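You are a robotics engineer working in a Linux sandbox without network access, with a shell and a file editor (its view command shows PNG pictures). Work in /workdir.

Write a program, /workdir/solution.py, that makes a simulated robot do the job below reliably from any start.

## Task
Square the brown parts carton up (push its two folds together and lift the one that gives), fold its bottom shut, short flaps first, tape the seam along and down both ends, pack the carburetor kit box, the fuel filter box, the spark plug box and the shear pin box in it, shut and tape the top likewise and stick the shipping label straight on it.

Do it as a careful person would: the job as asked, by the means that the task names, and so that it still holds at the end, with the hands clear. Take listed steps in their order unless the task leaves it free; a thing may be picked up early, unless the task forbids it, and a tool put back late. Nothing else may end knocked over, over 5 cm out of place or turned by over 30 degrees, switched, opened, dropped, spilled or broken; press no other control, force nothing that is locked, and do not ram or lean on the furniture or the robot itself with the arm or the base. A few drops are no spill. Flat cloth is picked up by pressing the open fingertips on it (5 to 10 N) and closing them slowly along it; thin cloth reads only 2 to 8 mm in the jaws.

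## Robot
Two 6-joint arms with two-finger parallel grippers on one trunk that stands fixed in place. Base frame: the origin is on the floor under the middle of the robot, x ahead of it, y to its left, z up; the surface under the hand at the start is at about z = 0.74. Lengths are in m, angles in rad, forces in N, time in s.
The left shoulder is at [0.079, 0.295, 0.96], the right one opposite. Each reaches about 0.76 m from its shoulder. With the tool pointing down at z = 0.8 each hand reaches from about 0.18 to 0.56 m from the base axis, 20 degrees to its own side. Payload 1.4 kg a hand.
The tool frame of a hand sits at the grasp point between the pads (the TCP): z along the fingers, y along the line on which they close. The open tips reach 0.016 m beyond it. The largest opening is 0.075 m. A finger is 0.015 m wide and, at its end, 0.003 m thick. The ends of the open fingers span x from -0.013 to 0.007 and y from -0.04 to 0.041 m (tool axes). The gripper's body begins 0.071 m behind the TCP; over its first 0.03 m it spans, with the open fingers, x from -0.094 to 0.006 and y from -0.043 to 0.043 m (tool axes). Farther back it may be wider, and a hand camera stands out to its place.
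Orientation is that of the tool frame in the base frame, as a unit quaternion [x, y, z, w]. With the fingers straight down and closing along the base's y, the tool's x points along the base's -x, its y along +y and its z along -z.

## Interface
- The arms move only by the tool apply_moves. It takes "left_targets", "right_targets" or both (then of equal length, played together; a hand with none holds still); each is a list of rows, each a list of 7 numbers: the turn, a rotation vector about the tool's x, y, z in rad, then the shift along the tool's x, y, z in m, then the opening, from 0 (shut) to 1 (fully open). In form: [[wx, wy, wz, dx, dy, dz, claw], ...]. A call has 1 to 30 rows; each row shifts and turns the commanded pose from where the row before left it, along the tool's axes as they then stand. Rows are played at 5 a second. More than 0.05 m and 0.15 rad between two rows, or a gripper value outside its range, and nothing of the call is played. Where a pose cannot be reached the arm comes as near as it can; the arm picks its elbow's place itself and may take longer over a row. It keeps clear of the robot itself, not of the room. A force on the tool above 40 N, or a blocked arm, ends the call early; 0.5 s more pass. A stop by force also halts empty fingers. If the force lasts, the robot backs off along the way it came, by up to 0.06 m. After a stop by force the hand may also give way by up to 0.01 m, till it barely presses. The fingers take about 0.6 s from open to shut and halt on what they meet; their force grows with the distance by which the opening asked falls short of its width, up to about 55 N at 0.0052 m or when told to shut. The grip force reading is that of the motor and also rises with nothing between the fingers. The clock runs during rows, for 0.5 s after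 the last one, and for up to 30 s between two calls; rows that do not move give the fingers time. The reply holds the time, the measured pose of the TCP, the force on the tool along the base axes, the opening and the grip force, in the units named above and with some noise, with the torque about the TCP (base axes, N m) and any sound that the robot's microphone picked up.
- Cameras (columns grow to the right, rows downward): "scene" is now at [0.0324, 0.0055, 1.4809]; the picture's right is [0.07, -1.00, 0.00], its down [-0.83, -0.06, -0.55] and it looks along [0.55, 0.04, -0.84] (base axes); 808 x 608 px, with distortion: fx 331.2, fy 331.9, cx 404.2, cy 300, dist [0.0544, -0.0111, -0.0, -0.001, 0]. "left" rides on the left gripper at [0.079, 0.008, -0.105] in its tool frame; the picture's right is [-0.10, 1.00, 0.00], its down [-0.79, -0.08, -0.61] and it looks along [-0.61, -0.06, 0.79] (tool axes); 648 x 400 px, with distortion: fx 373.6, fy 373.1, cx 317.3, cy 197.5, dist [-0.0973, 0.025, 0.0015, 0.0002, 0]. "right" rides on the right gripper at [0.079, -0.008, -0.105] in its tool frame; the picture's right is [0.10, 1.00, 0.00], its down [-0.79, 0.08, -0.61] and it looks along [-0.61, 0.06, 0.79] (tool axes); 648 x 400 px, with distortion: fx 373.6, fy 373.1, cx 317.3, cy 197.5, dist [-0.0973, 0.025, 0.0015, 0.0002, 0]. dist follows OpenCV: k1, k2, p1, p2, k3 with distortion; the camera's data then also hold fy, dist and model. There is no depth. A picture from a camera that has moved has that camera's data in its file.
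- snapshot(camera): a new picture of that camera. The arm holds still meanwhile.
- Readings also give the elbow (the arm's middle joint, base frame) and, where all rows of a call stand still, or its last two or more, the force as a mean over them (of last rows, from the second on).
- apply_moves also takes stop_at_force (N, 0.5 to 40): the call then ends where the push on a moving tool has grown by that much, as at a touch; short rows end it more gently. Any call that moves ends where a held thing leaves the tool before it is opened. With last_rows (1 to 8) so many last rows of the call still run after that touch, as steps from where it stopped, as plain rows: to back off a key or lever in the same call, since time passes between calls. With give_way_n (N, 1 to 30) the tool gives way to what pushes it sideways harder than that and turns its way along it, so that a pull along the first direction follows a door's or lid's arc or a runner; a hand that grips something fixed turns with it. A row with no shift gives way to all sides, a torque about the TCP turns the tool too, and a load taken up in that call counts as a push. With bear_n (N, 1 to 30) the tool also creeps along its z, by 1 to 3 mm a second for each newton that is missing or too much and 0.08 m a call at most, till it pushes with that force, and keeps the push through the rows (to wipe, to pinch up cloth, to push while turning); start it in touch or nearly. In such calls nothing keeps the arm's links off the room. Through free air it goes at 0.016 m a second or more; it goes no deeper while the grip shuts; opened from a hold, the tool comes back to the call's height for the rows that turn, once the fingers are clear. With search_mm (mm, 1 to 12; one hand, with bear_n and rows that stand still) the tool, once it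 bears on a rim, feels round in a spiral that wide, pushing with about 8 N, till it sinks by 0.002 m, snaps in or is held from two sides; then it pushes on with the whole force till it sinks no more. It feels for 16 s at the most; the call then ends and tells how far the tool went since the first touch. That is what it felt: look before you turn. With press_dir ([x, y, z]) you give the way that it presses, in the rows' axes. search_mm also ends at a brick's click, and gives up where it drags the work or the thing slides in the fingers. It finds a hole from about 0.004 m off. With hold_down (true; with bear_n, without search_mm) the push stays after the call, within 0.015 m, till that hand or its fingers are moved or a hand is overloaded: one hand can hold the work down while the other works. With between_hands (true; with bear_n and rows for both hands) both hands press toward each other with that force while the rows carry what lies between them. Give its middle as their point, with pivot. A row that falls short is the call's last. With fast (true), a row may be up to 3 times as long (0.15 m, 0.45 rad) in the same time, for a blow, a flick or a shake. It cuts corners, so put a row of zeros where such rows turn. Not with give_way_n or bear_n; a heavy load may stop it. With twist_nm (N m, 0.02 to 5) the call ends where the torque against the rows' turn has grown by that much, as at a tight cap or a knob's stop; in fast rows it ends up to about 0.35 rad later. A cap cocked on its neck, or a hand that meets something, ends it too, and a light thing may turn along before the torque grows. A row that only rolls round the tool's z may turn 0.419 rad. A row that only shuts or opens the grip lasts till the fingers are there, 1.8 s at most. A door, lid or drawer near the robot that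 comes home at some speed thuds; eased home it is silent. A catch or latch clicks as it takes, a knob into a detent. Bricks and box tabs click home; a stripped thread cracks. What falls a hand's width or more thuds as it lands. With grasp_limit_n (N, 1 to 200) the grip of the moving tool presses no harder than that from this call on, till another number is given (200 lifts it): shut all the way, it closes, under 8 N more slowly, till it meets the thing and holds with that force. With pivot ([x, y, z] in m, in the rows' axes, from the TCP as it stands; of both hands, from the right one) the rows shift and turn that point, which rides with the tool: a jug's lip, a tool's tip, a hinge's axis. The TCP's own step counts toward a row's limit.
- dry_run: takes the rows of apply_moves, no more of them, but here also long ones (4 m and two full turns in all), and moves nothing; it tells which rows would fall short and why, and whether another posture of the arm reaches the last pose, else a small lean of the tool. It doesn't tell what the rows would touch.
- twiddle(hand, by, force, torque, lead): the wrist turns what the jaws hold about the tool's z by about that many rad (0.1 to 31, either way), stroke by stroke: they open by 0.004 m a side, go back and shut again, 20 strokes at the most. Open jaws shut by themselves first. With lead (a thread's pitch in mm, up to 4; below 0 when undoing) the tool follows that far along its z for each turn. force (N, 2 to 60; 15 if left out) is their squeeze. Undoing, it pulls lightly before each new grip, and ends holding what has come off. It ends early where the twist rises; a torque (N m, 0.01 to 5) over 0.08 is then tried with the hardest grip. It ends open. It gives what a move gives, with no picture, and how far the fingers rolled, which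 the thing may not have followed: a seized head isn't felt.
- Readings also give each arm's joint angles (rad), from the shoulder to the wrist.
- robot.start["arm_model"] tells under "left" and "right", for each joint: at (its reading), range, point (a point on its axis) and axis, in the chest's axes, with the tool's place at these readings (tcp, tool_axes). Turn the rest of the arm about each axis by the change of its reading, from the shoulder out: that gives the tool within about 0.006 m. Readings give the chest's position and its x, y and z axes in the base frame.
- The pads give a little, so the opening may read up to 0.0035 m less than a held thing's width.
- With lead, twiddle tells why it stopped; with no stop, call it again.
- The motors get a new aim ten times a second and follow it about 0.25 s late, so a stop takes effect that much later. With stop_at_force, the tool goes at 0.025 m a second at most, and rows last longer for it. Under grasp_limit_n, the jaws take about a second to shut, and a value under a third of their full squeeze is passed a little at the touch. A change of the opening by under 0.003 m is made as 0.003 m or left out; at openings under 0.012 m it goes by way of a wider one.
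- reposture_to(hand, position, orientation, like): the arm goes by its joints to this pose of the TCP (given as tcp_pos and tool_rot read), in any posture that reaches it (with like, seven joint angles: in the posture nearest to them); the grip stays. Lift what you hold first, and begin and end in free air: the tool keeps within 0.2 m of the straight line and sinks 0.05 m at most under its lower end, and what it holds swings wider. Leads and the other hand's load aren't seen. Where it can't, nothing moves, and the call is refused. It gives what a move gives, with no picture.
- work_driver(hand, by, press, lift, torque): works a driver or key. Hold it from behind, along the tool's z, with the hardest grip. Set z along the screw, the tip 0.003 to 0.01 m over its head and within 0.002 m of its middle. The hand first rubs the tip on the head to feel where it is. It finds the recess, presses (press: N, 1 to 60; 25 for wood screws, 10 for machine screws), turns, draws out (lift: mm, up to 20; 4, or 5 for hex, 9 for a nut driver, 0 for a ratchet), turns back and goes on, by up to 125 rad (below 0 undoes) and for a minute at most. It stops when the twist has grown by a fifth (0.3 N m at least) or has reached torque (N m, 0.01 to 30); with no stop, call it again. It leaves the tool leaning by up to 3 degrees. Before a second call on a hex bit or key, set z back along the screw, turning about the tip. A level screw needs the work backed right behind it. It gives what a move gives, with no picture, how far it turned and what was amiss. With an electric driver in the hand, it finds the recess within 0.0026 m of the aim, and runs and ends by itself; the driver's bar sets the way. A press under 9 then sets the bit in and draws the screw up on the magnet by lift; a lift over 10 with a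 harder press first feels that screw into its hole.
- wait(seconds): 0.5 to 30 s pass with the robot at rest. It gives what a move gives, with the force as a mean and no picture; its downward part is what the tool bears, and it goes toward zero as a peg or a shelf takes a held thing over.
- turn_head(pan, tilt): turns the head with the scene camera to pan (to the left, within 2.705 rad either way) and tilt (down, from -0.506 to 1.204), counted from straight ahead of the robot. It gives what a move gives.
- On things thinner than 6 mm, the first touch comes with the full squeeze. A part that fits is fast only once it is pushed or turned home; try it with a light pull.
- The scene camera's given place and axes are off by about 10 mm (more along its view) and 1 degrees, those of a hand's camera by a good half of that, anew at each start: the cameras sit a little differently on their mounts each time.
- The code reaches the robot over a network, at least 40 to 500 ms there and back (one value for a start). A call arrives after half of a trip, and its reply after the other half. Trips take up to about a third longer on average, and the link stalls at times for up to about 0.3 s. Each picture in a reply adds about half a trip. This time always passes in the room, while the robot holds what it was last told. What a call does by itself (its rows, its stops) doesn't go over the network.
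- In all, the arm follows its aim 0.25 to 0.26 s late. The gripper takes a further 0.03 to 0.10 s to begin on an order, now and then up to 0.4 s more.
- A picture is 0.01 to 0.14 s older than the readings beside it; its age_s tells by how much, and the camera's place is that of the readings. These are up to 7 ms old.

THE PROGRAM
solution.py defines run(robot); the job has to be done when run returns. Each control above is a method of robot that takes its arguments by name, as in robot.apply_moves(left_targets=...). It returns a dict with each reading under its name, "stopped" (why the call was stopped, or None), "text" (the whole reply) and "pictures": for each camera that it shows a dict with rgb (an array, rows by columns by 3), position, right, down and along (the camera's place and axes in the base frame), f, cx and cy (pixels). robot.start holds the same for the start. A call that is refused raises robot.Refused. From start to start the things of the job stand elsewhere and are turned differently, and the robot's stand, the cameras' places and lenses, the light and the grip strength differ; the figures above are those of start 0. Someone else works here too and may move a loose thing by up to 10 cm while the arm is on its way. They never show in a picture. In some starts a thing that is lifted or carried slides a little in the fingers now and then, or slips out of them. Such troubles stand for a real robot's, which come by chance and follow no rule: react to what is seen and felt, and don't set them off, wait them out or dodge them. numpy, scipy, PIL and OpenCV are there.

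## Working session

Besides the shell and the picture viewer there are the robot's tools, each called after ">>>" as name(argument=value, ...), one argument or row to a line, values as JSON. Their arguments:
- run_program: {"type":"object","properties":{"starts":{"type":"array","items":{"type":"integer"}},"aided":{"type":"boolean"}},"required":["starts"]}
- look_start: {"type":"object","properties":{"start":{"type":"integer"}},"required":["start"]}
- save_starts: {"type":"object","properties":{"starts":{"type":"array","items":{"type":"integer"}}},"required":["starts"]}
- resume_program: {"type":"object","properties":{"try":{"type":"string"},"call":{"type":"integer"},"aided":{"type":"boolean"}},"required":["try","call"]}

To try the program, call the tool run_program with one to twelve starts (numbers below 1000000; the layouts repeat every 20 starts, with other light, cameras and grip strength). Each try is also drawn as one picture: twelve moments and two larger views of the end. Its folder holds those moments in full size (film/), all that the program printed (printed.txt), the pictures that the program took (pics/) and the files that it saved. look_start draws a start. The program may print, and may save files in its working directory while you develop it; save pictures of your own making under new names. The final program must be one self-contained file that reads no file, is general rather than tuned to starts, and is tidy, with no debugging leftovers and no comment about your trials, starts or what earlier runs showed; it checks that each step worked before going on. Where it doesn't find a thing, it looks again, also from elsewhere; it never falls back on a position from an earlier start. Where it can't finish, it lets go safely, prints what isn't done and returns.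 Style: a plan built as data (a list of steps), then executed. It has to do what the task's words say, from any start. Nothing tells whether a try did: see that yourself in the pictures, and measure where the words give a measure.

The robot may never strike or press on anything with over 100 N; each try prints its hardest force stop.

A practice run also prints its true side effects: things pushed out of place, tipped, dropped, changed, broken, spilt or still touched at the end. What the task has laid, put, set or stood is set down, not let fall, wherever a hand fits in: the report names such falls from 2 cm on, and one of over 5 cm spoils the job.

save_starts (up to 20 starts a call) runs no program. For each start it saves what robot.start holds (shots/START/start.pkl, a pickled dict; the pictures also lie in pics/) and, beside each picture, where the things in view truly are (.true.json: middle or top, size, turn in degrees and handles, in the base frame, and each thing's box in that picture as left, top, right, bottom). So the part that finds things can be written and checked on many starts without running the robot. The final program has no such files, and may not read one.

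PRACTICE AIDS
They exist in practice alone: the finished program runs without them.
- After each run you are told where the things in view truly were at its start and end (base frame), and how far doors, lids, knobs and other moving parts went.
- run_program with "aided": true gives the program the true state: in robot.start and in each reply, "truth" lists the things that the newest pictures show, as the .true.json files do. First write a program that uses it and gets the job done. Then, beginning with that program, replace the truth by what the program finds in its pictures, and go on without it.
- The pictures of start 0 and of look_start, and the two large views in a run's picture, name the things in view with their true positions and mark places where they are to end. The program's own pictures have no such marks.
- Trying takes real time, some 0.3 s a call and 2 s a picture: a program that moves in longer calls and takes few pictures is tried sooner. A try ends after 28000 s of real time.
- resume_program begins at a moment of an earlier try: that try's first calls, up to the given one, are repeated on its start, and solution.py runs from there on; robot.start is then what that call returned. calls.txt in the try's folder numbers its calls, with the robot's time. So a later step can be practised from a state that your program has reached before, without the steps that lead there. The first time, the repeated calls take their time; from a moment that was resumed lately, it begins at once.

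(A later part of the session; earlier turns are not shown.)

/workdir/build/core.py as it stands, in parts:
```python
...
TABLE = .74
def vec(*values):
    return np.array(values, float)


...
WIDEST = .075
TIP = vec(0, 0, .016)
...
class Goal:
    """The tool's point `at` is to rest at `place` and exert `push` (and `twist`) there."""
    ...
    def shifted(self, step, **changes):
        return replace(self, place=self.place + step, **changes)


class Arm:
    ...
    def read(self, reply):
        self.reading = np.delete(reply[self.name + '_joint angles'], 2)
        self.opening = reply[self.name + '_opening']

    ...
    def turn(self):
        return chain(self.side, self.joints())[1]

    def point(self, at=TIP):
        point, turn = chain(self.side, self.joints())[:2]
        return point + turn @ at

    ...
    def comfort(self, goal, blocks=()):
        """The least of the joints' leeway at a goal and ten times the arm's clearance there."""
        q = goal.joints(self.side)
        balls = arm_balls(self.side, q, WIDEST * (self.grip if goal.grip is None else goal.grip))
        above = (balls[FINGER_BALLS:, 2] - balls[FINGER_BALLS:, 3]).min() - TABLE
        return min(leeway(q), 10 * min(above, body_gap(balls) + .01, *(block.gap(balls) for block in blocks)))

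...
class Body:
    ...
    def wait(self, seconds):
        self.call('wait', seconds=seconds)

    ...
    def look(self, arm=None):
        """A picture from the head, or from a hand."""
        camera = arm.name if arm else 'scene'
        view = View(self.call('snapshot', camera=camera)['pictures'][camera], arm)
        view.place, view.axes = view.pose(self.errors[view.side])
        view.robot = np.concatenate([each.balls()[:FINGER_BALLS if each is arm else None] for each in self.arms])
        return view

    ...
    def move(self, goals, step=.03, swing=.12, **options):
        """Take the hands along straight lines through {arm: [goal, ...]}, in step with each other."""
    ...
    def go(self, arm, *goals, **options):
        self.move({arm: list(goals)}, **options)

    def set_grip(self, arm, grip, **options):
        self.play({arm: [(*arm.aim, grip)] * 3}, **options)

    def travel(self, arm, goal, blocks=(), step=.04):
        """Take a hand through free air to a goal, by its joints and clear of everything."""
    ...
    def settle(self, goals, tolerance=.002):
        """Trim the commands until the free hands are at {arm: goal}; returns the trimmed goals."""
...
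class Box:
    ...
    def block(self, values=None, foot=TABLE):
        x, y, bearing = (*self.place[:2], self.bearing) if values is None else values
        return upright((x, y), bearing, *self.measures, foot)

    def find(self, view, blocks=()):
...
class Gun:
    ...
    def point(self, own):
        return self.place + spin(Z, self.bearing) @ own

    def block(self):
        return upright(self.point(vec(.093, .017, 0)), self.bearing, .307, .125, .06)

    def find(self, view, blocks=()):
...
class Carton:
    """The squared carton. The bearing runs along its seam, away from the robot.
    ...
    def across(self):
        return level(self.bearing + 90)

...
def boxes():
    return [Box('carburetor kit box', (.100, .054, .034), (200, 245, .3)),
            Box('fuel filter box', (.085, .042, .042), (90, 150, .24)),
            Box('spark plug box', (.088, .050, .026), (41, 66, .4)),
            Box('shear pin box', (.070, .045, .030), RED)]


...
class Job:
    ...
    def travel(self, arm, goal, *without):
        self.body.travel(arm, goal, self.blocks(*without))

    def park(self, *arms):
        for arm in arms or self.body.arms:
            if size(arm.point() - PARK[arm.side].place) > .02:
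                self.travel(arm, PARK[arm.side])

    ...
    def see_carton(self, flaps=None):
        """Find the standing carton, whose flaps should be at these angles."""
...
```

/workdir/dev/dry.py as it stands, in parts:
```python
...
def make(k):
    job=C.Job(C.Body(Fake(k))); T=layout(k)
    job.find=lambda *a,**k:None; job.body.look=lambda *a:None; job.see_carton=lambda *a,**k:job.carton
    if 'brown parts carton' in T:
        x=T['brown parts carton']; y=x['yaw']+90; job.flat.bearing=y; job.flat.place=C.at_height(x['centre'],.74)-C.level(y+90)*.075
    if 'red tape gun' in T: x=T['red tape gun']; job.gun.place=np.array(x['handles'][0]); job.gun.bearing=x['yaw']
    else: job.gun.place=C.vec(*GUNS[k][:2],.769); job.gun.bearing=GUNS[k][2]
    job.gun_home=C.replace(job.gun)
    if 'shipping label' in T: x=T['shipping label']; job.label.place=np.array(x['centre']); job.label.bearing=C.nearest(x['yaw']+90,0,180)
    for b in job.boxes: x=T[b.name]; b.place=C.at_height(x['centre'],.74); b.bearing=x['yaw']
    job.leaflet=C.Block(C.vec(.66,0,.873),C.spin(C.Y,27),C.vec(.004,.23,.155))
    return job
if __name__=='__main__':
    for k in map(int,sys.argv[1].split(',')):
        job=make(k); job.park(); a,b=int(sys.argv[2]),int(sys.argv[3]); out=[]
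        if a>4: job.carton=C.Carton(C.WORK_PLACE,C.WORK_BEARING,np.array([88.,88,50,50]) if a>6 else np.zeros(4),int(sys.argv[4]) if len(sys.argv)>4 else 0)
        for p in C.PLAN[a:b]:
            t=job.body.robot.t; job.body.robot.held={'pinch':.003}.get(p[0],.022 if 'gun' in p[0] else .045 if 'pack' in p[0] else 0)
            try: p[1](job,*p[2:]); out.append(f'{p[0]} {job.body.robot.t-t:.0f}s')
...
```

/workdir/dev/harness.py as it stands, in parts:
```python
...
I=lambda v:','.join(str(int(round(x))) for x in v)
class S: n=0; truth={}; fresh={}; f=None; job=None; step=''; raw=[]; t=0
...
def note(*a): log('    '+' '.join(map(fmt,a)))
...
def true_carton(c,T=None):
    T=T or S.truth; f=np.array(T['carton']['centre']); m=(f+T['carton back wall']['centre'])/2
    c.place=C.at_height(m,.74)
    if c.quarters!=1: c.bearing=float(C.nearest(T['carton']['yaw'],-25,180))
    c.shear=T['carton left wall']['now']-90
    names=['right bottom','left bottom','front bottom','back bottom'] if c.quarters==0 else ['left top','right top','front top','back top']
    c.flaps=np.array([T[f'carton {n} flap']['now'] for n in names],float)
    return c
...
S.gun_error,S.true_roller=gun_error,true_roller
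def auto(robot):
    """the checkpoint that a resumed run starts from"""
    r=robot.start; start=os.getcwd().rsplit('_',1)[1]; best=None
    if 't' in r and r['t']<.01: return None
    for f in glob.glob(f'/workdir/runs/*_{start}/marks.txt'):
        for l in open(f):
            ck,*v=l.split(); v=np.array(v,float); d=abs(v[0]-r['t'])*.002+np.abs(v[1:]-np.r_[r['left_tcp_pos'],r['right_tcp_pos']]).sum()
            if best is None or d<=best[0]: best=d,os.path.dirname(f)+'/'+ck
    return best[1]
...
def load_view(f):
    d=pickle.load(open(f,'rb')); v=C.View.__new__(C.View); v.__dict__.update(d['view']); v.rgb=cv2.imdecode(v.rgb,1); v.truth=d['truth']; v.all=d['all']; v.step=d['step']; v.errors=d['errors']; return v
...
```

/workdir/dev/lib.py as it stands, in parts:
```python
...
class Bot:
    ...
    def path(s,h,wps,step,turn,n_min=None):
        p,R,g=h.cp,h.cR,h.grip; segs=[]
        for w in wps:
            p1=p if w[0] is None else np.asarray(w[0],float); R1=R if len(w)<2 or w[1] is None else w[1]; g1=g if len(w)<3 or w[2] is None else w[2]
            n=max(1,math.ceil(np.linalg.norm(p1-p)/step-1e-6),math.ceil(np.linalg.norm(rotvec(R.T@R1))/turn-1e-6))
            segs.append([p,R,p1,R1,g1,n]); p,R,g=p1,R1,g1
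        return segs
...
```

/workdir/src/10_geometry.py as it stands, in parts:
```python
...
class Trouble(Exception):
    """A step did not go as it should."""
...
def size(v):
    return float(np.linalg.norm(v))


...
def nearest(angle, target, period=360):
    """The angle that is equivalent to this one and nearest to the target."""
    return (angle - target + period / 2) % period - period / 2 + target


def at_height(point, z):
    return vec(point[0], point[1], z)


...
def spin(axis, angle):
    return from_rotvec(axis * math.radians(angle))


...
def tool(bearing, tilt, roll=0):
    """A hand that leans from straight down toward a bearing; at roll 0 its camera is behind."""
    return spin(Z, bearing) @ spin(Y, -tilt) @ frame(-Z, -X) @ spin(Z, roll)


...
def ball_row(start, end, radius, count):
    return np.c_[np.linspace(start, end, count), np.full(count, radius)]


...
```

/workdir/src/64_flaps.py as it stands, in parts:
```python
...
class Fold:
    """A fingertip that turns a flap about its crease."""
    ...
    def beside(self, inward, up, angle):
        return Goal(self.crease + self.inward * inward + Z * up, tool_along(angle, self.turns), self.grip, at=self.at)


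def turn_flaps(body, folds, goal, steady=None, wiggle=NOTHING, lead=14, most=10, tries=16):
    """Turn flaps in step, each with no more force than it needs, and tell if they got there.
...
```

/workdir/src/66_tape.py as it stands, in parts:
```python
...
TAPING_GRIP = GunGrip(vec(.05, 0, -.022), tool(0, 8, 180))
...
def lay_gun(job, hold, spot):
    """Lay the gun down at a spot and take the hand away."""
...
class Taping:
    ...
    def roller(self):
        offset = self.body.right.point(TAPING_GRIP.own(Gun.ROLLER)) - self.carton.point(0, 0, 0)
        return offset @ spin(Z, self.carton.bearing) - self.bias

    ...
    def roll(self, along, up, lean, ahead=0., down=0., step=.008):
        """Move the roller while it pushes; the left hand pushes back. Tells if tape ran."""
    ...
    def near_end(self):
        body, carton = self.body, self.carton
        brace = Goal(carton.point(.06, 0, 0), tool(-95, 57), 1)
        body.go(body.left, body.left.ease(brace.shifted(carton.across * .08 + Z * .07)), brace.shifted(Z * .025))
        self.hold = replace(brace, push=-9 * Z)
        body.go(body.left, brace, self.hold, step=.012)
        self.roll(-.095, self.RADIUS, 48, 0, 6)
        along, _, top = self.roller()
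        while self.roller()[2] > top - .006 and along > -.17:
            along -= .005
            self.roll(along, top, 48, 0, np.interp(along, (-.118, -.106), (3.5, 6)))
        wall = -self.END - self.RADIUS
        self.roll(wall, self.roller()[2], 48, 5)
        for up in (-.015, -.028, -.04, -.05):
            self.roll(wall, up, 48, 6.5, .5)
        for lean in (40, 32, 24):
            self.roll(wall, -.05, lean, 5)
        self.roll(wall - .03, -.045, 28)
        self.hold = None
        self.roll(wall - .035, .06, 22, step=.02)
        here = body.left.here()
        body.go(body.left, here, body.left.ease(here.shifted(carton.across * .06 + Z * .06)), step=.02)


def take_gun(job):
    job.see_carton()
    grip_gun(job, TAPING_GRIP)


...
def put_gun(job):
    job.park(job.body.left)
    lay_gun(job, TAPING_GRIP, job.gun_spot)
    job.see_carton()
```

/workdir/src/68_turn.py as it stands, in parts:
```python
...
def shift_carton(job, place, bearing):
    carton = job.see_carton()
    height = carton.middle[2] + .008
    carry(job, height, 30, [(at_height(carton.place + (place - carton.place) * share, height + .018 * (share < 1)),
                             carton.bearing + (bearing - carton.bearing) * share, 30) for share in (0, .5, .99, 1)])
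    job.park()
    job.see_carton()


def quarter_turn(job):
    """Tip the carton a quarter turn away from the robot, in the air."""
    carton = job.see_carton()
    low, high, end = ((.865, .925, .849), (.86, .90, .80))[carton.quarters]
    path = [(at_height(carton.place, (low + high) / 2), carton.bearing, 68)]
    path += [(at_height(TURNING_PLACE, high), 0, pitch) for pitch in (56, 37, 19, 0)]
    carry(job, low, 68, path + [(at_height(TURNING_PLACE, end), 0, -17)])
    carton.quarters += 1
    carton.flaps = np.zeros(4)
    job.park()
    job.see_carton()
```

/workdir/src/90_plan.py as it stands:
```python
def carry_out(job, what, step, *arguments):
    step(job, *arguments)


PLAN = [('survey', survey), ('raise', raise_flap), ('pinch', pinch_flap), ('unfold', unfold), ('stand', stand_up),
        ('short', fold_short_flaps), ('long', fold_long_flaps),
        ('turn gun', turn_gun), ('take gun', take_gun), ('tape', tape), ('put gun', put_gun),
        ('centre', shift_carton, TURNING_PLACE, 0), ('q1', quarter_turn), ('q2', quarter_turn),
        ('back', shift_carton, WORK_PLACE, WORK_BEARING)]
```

```bash
cd /workdir; cat > src/70_pack.py <<'EOF'
# ---------------------------------------------------------------------------------------------
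# The boxes
# ---------------------------------------------------------------------------------------------

@dataclass
class BoxGrip:
    """A grip across a box: how far from its middle the fingertips are, and how the hand tilts."""
    along: float
    tilt: float
    DEPTH = .013

    def tip(self, box):
        return vec(self.along, 0, box.measures[2] / 2 - self.DEPTH)

    def goal(self, box, middle, axes, grip=0):
        return Goal(middle + axes @ self.tip(box), axes @ tool(0, self.tilt), grip)

    def lying(self, box, rise=0., grip=0):
        return self.goal(box, box.block().middle + Z * rise, spin(Z, box.bearing), grip)

    def load(self, box):
        length, width, height = box.measures
        balls = np.concatenate([ball_row(vec(height - length, side, 0) / 2, vec(length - height, side, 0) / 2,
                                         height / 2, 4) for side in (height - width, width - height)])
        return np.c_[(balls[:, :3] - self.tip(box)) @ tool(0, self.tilt) + TIP, balls[:, 3]]


@dataclass
class Slot:
    """A box's place on the carton's floor: its middle along the seam, and its inner side across."""
    along: float
    across: float
    hold: BoxGrip
    lean: float


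# The hand only fits into the middle of the carton, so it holds each box by an end, and leans.
SLOTS = [Slot(-.046, .010, BoxGrip(.038, 3), 14), Slot(-.050, -.014, BoxGrip(.030, 3), -11),
         Slot(.048, -.010, BoxGrip(-.034, 12), -14), Slot(.050, .013, BoxGrip(-.025, 16), 12)]


def best_grip(job, box, holds):
    """The easiest of these grips on a box as it lies: its ease, the grip and the box's bearing."""
    def rate(hold, turned):
        blocks = job.blocks(box)
        return min(.25, *(job.body.left.comfort(hold.lying(turned, rise, 1), blocks) for rise in (0, .04)))

    turns = [replace(box, bearing=nearest(box.bearing + flip, 0)) for flip in (0, 180)]
    return max(((rate(hold, turned), hold, turned.bearing) for hold in holds for turned in turns),
               key=lambda each: each[0] - .001 * each[1].tilt - abs(each[1].along) - 1e-4 * abs(each[2]))


def grip_box(job, box, hold, bearing):
    """Look at a box from close by, take it and lift it off the table."""
    body, left = job.body, job.body.left
    box.bearing = bearing
    job.travel(left, replace(hold, along=-.02).lying(box, .075, 1))
    body.wait(.5)
    seen = replace(box)
    if not seen.find(body.look(left)) or size(seen.place - box.place) > .025 or abs(
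            nearest(seen.bearing - bearing, 0, 180)) > 15:
        raise Trouble(f'the {box.name} is not where it was')
    note('box', seen.place - box.place, nearest(seen.bearing - bearing, 0, 180), DEV.box_error(seen))  #DEV
    box.place, box.bearing = seen.place, nearest(seen.bearing, bearing, 180)
    above = hold.lying(box, .025, 1)
    body.go(left, left.ease(hold.lying(box, .05, 1)), above, step=.02)
    trim = body.settle({left: above})[left].place - above.place
    body.go(left, hold.lying(box, 0, 1).shifted(trim), step=.01)
    note('tip', left.point() - hold.lying(box).place)  #DEV
    body.set_grip(left, 0, grasp_limit_n=15)
    left.load = hold.load(box)
    body.go(left, hold.lying(box, .015).shifted(trim), left.ease(hold.lying(box, .05)), step=.012)
    check_box(left, box)


def check_box(arm, box):
    note('held', DEV.box_in_hand(arm, box))  #DEV
    if abs(arm.opening - box.measures[1] + .001) > .005:
        raise Trouble(f'the {box.name} is not between the fingers')


def spread_short_flaps(job):
    """Bend both short flaps outward, out of the way of the hand's camera."""
    body, carton = job.body, job.see_carton()
    folds = (Fold(body.left, carton.point(-.107, 0, -.008), -carton.along, {0: (carton.bearing, 20, 0)}, 1, .05),
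             Fold(body.right, carton.point(.107, 0, -.008), carton.along, {0: (carton.bearing + 80, 38, -10)}, 0, .05))
    for fold in folds:
        job.travel(fold.arm, fold.beside(-.025, .11, 0))
    body.move({fold.arm: [fold.beside(-.025, .05, 0), fold.goal(-5, 2 * fold.inward)] for fold in folds}, step=.012)
    turn_flaps(body, folds, 58)
    body.wait(4)
    body.look()  #DEV
    body.move({fold.arm: [fold.goal(30), fold.beside(0, .06, 0), fold.beside(0, .11, 0)] for fold in folds}, step=.02)
    job.park()
    if job.see_carton([-35, -35, 0, 0]).flaps[0] > -22:
        raise Trouble('the near flap does not stay out of the way')


def pack(job, number):
    """Set a box down in its slot in the carton."""
    body, left, box, slot = job.body, job.body.left, job.boxes[number], SLOTS[number]
    carton = job.see_carton()
    job.find(box)
    ease, hold, bearing = best_grip(job, box, [slot.hold])
    note('ease', ease)  #DEV
    grip_box(job, box, hold, bearing)
    _, width, height = box.measures
    side = math.copysign(1, slot.across)

    def held(rise, grip=0):
        free = np.clip((rise - .045) / .05, 0, 1)
        axes = spin(Z, carton.bearing) @ spin(X, slot.lean * (1 - free))
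        edge = carton.point(slot.along * (1 - .2 * free), slot.across * (1 - free) - side * width / 2 * free, 0)
        middle = at_height(edge, TABLE + 2 * Carton.BOARD + rise) + axes @ vec(0, side * width, height) / 2
        return left.ease(hold.goal(box, middle, axes, grip), .1)

    job.travel(left, held(.225), box)
    body.look(left)  #DEV
    check_box(left, box)
    body.go(left, *[held(rise) for rise in (.19, .16, .13, .1, .07, .045)], step=.02)
    trim = body.settle({left: held(.045)})[left].place - held(.045).place
    body.look()  #DEV
    body.go(left, held(.02).shifted(trim), held(-.002).shifted(trim), step=.008)
    body.look(left)  #DEV
    note('down', left.point() - held(0).place, DEV.box_in_hand(left, box))  #DEV
    loose = (width + .008) / WIDEST
    body.set_grip(left, loose)
    left.load, box.packed = None, True
    body.go(left, held(.02, loose).shifted(trim), *[held(rise, loose) for rise in (.045, .07, .1, .13)], step=.015)
    body.look(left)  #DEV
    body.go(left, *[held(rise, loose) for rise in (.16, .19, .225)])
    job.park(left)
    job.see_carton()
    note('packed', DEV.packed(job))  #DEV


EOF
python3 - <<'EOF'
p='/workdir/dev/harness.py'; s=open(p).read()
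s=s.replace("def auto(robot):","""def box_error(b):
    t=S.truth[b.name]; return (b.place-t['centre'])[:2],round(C.nearest(b.bearing-t['yaw'],0,180))
def box_in_hand(a,b):
    t=S.truth[b.name]; return (np.array(t['centre'])-a.point())@a.turn(),'tilt',t.get('tilt'),'z',t['centre'][2],'' if b.name in S.fresh else 'stale'
def packed(job):
    c=true_carton(C.replace(job.carton)); out=[]
    for b in job.boxes:
        t=S.truth[b.name]
        if b.packed: out.append(f"{b.name[:2]} {I((np.array(t['centre'])-c.place)@C.spin(C.Z,c.bearing)*1e3-C.Z*(7.4+500*b.measures[2]))} y{C.nearest(t['yaw']-c.bearing,0,180):.0f} t{t.get('tilt')}"+('' if b.name in S.fresh else '?'))
    return '; '.join(out)
S.box_error,S.box_in_hand,S.packed=box_error,box_in_hand,packed
def auto(robot):""")
open(p,'w').write(s)
p='/workdir/src/90_plan.py'; s=open(p).read()
s=s.replace("WORK_BEARING)]","WORK_BEARING), ('spread', spread_short_flaps),\n        *[('pack', pack, number) for number in range(4)]]")
open(p,'w').write(s)
p='/workdir/src/66_tape.py'; s=open(p).read()
s=s.replace("""        self.roll(wall, self.roller()[2], 48, 5)
        for up in (-.015, -.028, -.04, -.05):
            self.roll(wall, up, 48, 6.5, .5)
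""","""        self.roll(wall - .005, -.016, 48)
        self.roll(wall, -.016, 48, 3)
        for up in (-.014, -.028, -.04, -.05):
            self.roll(wall, up, 48, 6.5, .5)
""")
open(p,'w').write(s)
p='/workdir/src/64_flaps.py'; s=open(p).read()
s=s.replace("""    job.park()
    job.see_carton()


def fold_long""","""    job.park()
    job.see_carton([90, 90, *carton.flaps[2:]])


def fold_long""")
s=s.replace("""    job.see_carton()
    if job.carton.flaps[2:].min() < 30""","""    if job.see_carton([90, 90, 53, 53]).flaps[2:].min() < 30""")
open(p,'w').write(s)
p='/workdir/src/66_tape.py'; s=open(p).read()
s=s.replace("""    lay_gun(job, TAPING_GRIP, job.gun_spot)
    job.see_carton()""","""    lay_gun(job, TAPING_GRIP, job.gun_spot)
    job.see_carton([90] * 4)""")
open(p,'w').write(s)
p='/workdir/src/68_turn.py'; s=open(p).read()
s=s.replace("""    carton.flaps = np.zeros(4)
    job.park()
    job.see_carton()""","""    job.park()
    job.see_carton([0] * 4)""")
open(p,'w').write(s)
p='/workdir/dev/dry.py'; s=open(p).read()
s=s.replace("job.body.look=lambda *a:None;","job.body.look=lambda *a:None; C.Box.find=lambda *a,**k:True;").replace("job.see_carton=lambda *a,**k:job.carton","job.see_carton=lambda f=None:(f is not None and setattr(job.carton,'flaps',np.array(f,float)),job.carton)[1]")
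s=s.replace("np.array([88.,88,50,50]) if a>6 else np.zeros(4)","np.array([88.,88,50,50]) if 6<a<11 else np.zeros(4)").replace(".045 if 'pack' in p[0] else 0",".047 if 'pack' in p[0] else 0")
s=s.replace("if __name__","C.check_box=lambda *a:None\nif __name__")
open(p,'w').write(s)
EOF
python3 dev/build.py; python3 dev/dry.py 8,14 15 20 2; cat runs/067_start8/marks.txt | cut -c1-24
```

```text
ck10_242.pkl 390.2 0.522
ck11_250.pkl 411.7 0.271
ck12_267.pkl 437.0 0.273
ck13_286.pkl 467.7 0.273
ck14_305.pkl 499.2 0.271
ck15_322.pkl 526.9 0.275Traceback (most recent call last):
  File "/workdir/dev/dry.py", line 36, in <module>
    print(k,'; '.join(out),*([job.gun_spot.place.round(2),job.gun_spot.bearing] if hasattr(job,'gun_spot') else []))
                              ^^^^^^^^^^^^^^^^^^
AttributeError: 'NoneType' object has no attribute 'place'
```

```bash
cd /workdir; sed -i "s/if hasattr(job,'gun_spot')/if job.gun_spot/" dev/dry.py; python3 dev/dry.py 8,14 15 20 2
```

```text
8 spread 26s; pack 26s; pack 26s; pack 25s; pack 26s
14 spread 26s; pack 26s; pack 25s; pack 25s; pack 26s
```

>>> resume_program(
  try="067_start8",
  call=322,
  aided=true,
)

```text
start 8: the program ran to its end; ended at 652 s after 85 calls; force stops 0; side effects: none; picture: runs/068_start8/film.png
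truly, at the start (base frame, m): brown parts carton middle [0.43, 0.015, 0.742], turned -90.0 degrees; carburetor kit box middle [0.516, 0.378, 0.757], turned -5.0 degrees; brown parts carton inside top [0.383, 0.015, 0.818], turned -90.0 degrees; fuel filter box middle [0.53, 0.284, 0.761], turned -42.0 degrees; spark plug box middle [0.313, 0.286, 0.753], turned 172.0 degrees; shear pin box middle [0.327, 0.404, 0.755], turned -26.0 degrees; shipping label middle [0.6, -0.305, 0.815], turned -90.0 degrees; brown parts carton back bottom flap middle [0.339, -0.135, 0.751], turned to 0.0 degrees (shut 90.0, open 0.0); brown parts carton front bottom flap middle [0.339, 0.015, 0.742], turned to 0.0 degrees (shut 90.0, open 0.0); brown parts carton left bottom flap middle [0.343, 0.045, 0.748], turned to 0.0 degrees (shut 90.0, open 0.0); brown parts carton back wall middle [0.43, -0.135, 0.751], turned to 178.0 degrees (shut 90.0, open 0.0); brown parts carton left wall middle [0.43, 0.045, 0.748], turned to 2.0 degrees (shut 90.0, open 0.0); brown parts carton left top flap middle [0.517, 0.045, 0.748], turned to 0.0 degrees (shut 90.0, open 0.0); brown parts carton back top flap middle [0.521, -0.135, 0.751], turned to 0.0 degrees (shut 90.0, open 0.0); brown parts carton front top flap middle [0.521, 0.015, 0.742], turned to 0.0 degrees (shut 90.0, open 0.0)
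truly, at the end (base frame, m): brown parts carton middle [0.442, 0.013, 0.795], turned -31.0 degrees; carburetor kit box middle [0.395, 0.0, 0.764], turned -31.0 degrees; spark plug box middle [0.313, 0.286, 0.753], turned 172.0 degrees; shear pin box middle [0.327, 0.404, 0.755], turned -26.0 degrees; shipping label middle [0.6, -0.305, 0.815], turned -90.0 degrees; brown parts carton left wall middle [0.313, 0.0, 0.795], turned to 88.2 degrees (shut 90.0, open 0.0); brown parts carton front top flap middle [0.442, 0.012, 0.886], turned to 1.4 degrees (shut 90.0, open 0.0); brown parts carton front bottom flap middle [0.423, -0.02, 0.742], turned to 90.2 degrees (shut 90.0, open 0.0); red tape gun middle [0.45, -0.41, 0.769], turned -88.0 degrees
truly, parts that move: brown parts carton back bottom flap turns from 90 (shut) to 0 (open) degrees: 0 at the start, 0 to 90.3 on the way, 90.2 at the end; brown parts carton front bottom flap turns from 90 (shut) to 0 (open) degrees: 0 at the start, 0 to 90.3 on the way, 90.2 at the end; brown parts carton left bottom flap turns from 90 (shut) to 0 (open) degrees: 0 at the start, 0 to 90 on the way, 89.9 at the end; brown parts carton back wall turns from 90 (shut) to 0 (open) degrees: 178 at the start, 91.6 to 178 on the way, 91.8 at the end; brown parts carton left wall turns from 90 (shut) to 0 (open) degrees: 2 at the start, 2 to 88.2 on the way, 88.2 at the end; brown parts carton left top flap turns from 90 (shut) to 0 (open) degrees: 0 at the start, -76.7 to 1.2 on the way, -43.4 at the end; brown parts carton back top flap turns from 90 (shut) to 0 (open) degrees: 0 at the start, 0 to 1.8 on the way, 1.4 at the end; brown parts carton front top flap turns from 90 (shut) to 0 (open) degrees: 0 at the start, 0 to 4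 on the way, 1.4 at the end
FAIL 18 pack: Trouble('a move ended early (left hand out of reach, approached as far as the arm can)')
```

```bash
cd /workdir; dev/lg 068 15 20 170 | sed 's/ o75//; s/ e[-0-9,]*//' | cut -c1-165; ls runs/068_start8/v*|xargs -n1 basename|tr '\n' ' '
```

```text
### 068_start8
== 15 spread (call 322, t 527)
#323 look scene >carton [407,-32] -32.4 502m [2.0,5.6,3.6,0.3] 96 (err [-8,7] 1 true 1,1,1,1)
#324 L 335,15,956 | C[414,-40,795]y-33t90 bbf90 fbf90 lbf90 lw88
#325 R 472,-81,955 o0 | rbf90 bbf0 fbf0
#326 L 320,26,891 R 491,-89,897 e-12,6,-3 o0 | C[414,-38,796]y-33t90 ltf-10 rtf-6 >felt [-2.9,-5.4] [46,52] ((4 0) (4 0)) [0,0,0]
#327 L 308,32,891 R 499,-92,895 e-24,16,-9 o0 | C[412,-37,796]y-33t90 ltf-20 rtf-14 >felt [13.2,3.4] [47,50] ((4 4) (4 -2)) [0,0,0]
#328 L 305,33,889 R 501,-93,893 e-26,20,-5 o0 | C[412,-36,795]y-33t90 ltf-22 rtf-18 >felt [17.3,6.3] [46,48] ((4 7) (4 -2)) [0,0,0]
#329 L 300,37,891 R 503,-96,892 e-29,23,-7 o0 | ltf-28 rtf-24 >felt [23.8,11.1] [50,47] ((5 11) (5 0)) [0,0,0]
#330 L 291,47,885 R 508,-99,890 e-28,23,-7 o0 | ltf-44 rtf-30 >felt [39.9,17.6] [51,47] ((5 12) (5 3)) [0,0,0]
#331 L 280,55,875 R 514,-106,888 e-25,18,-4 o0 | C[416,-40,795]y-34t90 ltf-64 rtf-34 >felt [57.6,28.2] [56,49] ((5 10) (5 6)) [0,0,0]
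#332 L 277,57,867 R 522,-110,883 e-20,18,1 o0 | ltf-74 rtf-45 >felt [66.6,40.2] [54,49] ((5 4) (5 7)) [0,0,0]
#333 L 277,57,865 R 531,-117,876 e-11,15,8 o0 | C[416,-41,795]y-34t90 ltf-75 rtf-57 >felt [68.9,54.9] [54,53] ((5 0) (5 8)) [0,0,0]
#334 L 276,57,863 R 533,-117,872 e-2,14,16 o0 | ltf-77 rtf-63 >felt [70.7,60.1] [54,53] ((5 -4) (5 5)) [0,0,0]
#336 look scene | bbf90
#337 L 315,28,949 R 497,-91,946 e1,-1,-8 o0 | C[416,-40,795]y-34t90 ltf-44 rtf-35
#338 L 263,507,1029 | fbf90 lbf0
#339 R 259,-500,1031
#340 look scene >carton [406,-31] -32.2 967m [-42.8,-29.3,4.0,0.6] 91 (err [-10,9] 2 true -44,-35,1,1)
== 16 pack (call 341, t 562)
#342 look scene >carton [408,-32] -32.0 1.3 [-43.9,-25.5,4.4,0.5] 91 (err [-9,9] 2 true -44,-35,1,1)
#343 look scene >find carburetor kit box ([501,384,740] -3.1 91 100) >ease 228m
#344 L 482,389,838 | C[457,25,795]y-34t90 lbf90 bbf0 rbf0 rtf0
#346 look left >box [-7,4,0] -1.3 ([-22,11] 1)
#347 L 535,389,793
#348 L 526,385,775
#349 L 537,387,794
#350 L 525,385,773
#351 L 531,386,760 >tip [-1,0,-1]
#352 L 529,386,759 o53
#353 L 532,387,807 o53 >held ([15,-12,1] tilt 0 z 805m )
#354 L 408,-29,979 o53 | C[410,-48,795]y-30t90 bbf90 rtf-35 lbf0
#355 look left | rbf90 bbf0 >held ([4,-6,-6] tilt 19 z 984m )
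#356 L 418,-1,811 o53 | C[410,-45,795]y-31t90 bbf90 lbf90 ltf0 rtf0
#357 L 417,0,822 o53
#358 L 420,-4,828 o53
#359 L 412,3,803 o53 | C[410,-44,795]y-31t90
#360 look scene | ltf-43
#361 L 417,0,773 o53
#362 look left >down [0,1,-2] ([18,1,2] tilt 14 z 770m )
#363 L 418,0,772 o62 | C[414,-42,795]y-30t90
#364 L 408,-31,892 o62 | rtf-35 rbf0
#365 look left
#366 L 409,-30,987 o62
#367 L 261,501,1030
#368 look scene >carton [404,-33] -28.9 1.7 [-43.5,-27.0,2.7,0.9] 91 (err [-10,9] 1 true -43,-35,0,1) >packed ca -36,42,0 y-1 t0
== 17 pack (call 369, t 601)
#370 look scene >carton [405,-32] -28.7 1.2 [-43.5,-26.8,2.7,0.3] 91 (err [-10,9] 1 true -43,-35,0,1)
#371 look scene >find fuel filter box ([515,290,740] 137.6 91 100) >ease 250m
#372 L 501,302,847 | C[451,26,795]y-30t90 rbf90 bbf0 rtf0
#374 look left >box [0,3,0] 686m ([-15,10] 0)
#375 L 539,277,802
#376 L 538,274,792
#377 L 540,272,769 >tip [2,-2,0]
#378 L 536,273,764 o42
#379 L 533,275,809 o42 >held ([13,0,1] tilt 1 z 807m )
#380 L 393,-24,991 o42 | C[404,-58,795]y-31t90 rtf-35 rbf0
#381 look left >held ([-6,-11,-12] tilt 22 z 1.0 )
#382 L 371,-44,816 o42 | bbf90 rbf90 rtf0
#383 L 376,-48,830 o42
#384 L 374,-49,827 o42
#385 L 372,-47,820 o42
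#386 look scene | rtf-35 fbf0
#387 L 374,-50,784 o42
#388 look left | fbf90 rtf0 >down [1,-2,4] ([17,0,5] tilt 10 z 778m )
#389 L 373,-50,785 o50 | C[405,-54,795]y-31t90
#390 L 395,-25,899 o50 | rtf-35 rbf0
#391 look left | bbf0
#392 L 397,-26,996 o50
#393 L 260,499,1028 o74
#394 look scene >carton [396,-45] -29.7 1.3 [-43.3,-25.7,4.0,-0.2] 91 (err [-9,9] 1 true -43,-35,1,1) >packed ca -37,42,0 y0 t0; fu -47,-16,0 y-1 t0
== 18 pack (call 395, t 639)
#396 look scene >carton [395,-46] -29.5 1.5 [-42.8,-25.2,3.9,0.7] 91 (err [-10,9] 1 true -43,-35,1,1)
#397 look scene >find spark plug box ([301,291,740] -5.9 91 100) >ease 87m
#398 L 284,295,830 o74 | bbf90 rtf0
#400 look left >box [-4,2,0] -1.6 ([-16,8] 0)
#401 L 267,299,780 o74
#402 L 261,299,776 o74
#403 L 260,298,776 o74
#404 L 265,298,779 o74
#405 L 268,298,768 o74 left hand out of reach, approached as far as the arm can: row 3 (row 3: the arm would meet the robot's body; short by 0.008 m and 0.0 rad)
FAIL 18 pack: Trouble('a movended early (left hand out of reach, approached as far as the arm can)')
@ play:581 < move:598 < go:601 < grip_box:1749 < pack:1787
#406 look scene
END FAIL 18 pack: Trouble('a movended early (left hand out of reach, approached as far as the arm can)') t 652 real 140
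v323_scene.pkl v336_scene.pkl v340_scene.pkl v342_scene.pkl v343_scene.pkl v346_left.pkl v355_left.pkl v360_scene.pkl v362_left.pkl v365_left.pkl v368_scene.pkl v370_scene.pkl v371_scene.pkl v374_left.pkl v381_left.pkl v386_scene.pkl v388_left.pkl v391_left.pkl v394_scene.pkl v396_scene.pkl v397_scene.pkl v400_left.pkl v406_scene.pkl 
```

```bash
cd /workdir; dev/py <<'EOF'
import pickle,numpy as np
raw=pickle.load(open('runs/068_start8/raw.pkl','rb')); pa=pr=None
for n,st,((r,a),_) in raw:
    if 347<=n<=353 or 356<=n<=361 or 375<=n<=377 or 382<=n<=387: print(n,'dcmd',((a-pa)*1e3).round().astype(int),'dq',((r-pr)*1e3).round().astype(int),'cmd-q',((a-r)*1e3).round().astype(int))
    pa,pr=a,r
EOF
dev/views.py 5 .5 - runs/068_start8/v{346,355,362,365,374,381,388,391,400}_left.pkl; python3 -c "
import cv2,sys; sys.path[:0]=['/workdir/dev']
import harness as H
a=cv2.imread('/workdir/pics/a.png'); v=H.load_view('/workdir/runs/068_start8/v394_scene.pkl').rgb[190:390,270:594,::-1]; a[200:400,1296:1620]=v; cv2.imwrite('/workdir/pics/a.png',a)"
```

```text
347 dcmd [  19  314 -390   74    0   -4] dq [  17  314 -410   91    0   -1] cmd-q [  6   4  22 -12   2   1]
348 dcmd [  5 -16  61 -45   0   5] dq [  4   6  63 -42   0   1] cmd-q [  7 -18  20 -15   2   6]
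349 dcmd [  1  28 -96  67   0   1] dq [  0  -4 -70  44   0   0] cmd-q [ 8 14 -6  8  2  7]
350 dcmd [  2 -28  89 -60   0   2] dq [  1   5  75 -44   0   0] cmd-q [  9 -19   8  -8   2   8]
351 dcmd [  0  30  42 -72   0   0] dq [  0   6  40 -75   0   0] cmd-q [ 9  5 10 -5  2  8]
352 dcmd [0 0 0 0 0 0] dq [0 0 7 0 0 0] cmd-q [ 9  5  3 -5  2  8]
353 dcmd [  -8  -28 -168  196    0   -8] dq [  -3  -20 -157  180    0    0] cmd-q [ 4 -3 -8 11  2  0]
356 dcmd [ 32 389  -8 -11 247  28] dq [ 31 366  16 -51 239  27] cmd-q [  5   0 -32  31  12   6]
357 dcmd [  1   3 -40  37   0   1] dq [  0  -9 -23  35   0   2] cmd-q [  5  12 -48  32  12   5]
358 dcmd [  1  16 -21   6   0   1] dq [  2   7 -39  13   0   0] cmd-q [  4  21 -31  25  12   6]
359 dcmd [ -1 -34  99 -65   0  -1] dq [  0   7  86 -51   0   0] cmd-q [  3 -20 -18  11  12   4]
361 dcmd [   0   37  115 -152    0    0] dq [   1   11   99 -143   10    2] cmd-q [ 2  6 -2  2  2  2]
375 dcmd [  56  251 -269   15    3   68] dq [  47  250 -283   30    0   53] cmd-q [  8  12   9 -12   7   8]
376 dcmd [  7   1  32 -33   0   7] dq [  7   3  35 -37   0   5] cmd-q [ 8 10  6 -8  7 10]
377 dcmd [  0  30  43 -73   0   0] dq [  2  28  39 -73   0   3] cmd-q [ 6 12  9 -8  7  7]
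382 dcmd [  -4  290  197 -220 -177   13] dq [   0  288  198 -236 -164   11] cmd-q [ -1  -5 -21  12  -9   7]
383 dcmd [  3  18 -66  48   0   3] dq [  0  -2 -49  35   0   1] cmd-q [  2  14 -39  25  -9   9]
384 dcmd [  3  -8  36 -28   0   3] dq [  3   0  10 -12   1   4] cmd-q [  2   6 -13   9  -9   8]
385 dcmd [  0  -7  24 -16   0   0] dq [  0   2  26 -16   0   0] cmd-q [  3  -3 -15   8  -9   9]
387 dcmd [   0   51   95 -146    0    0] dq [   2   25  100 -150    0    3] cmd-q [  1  23 -21  13  -9   6]
```

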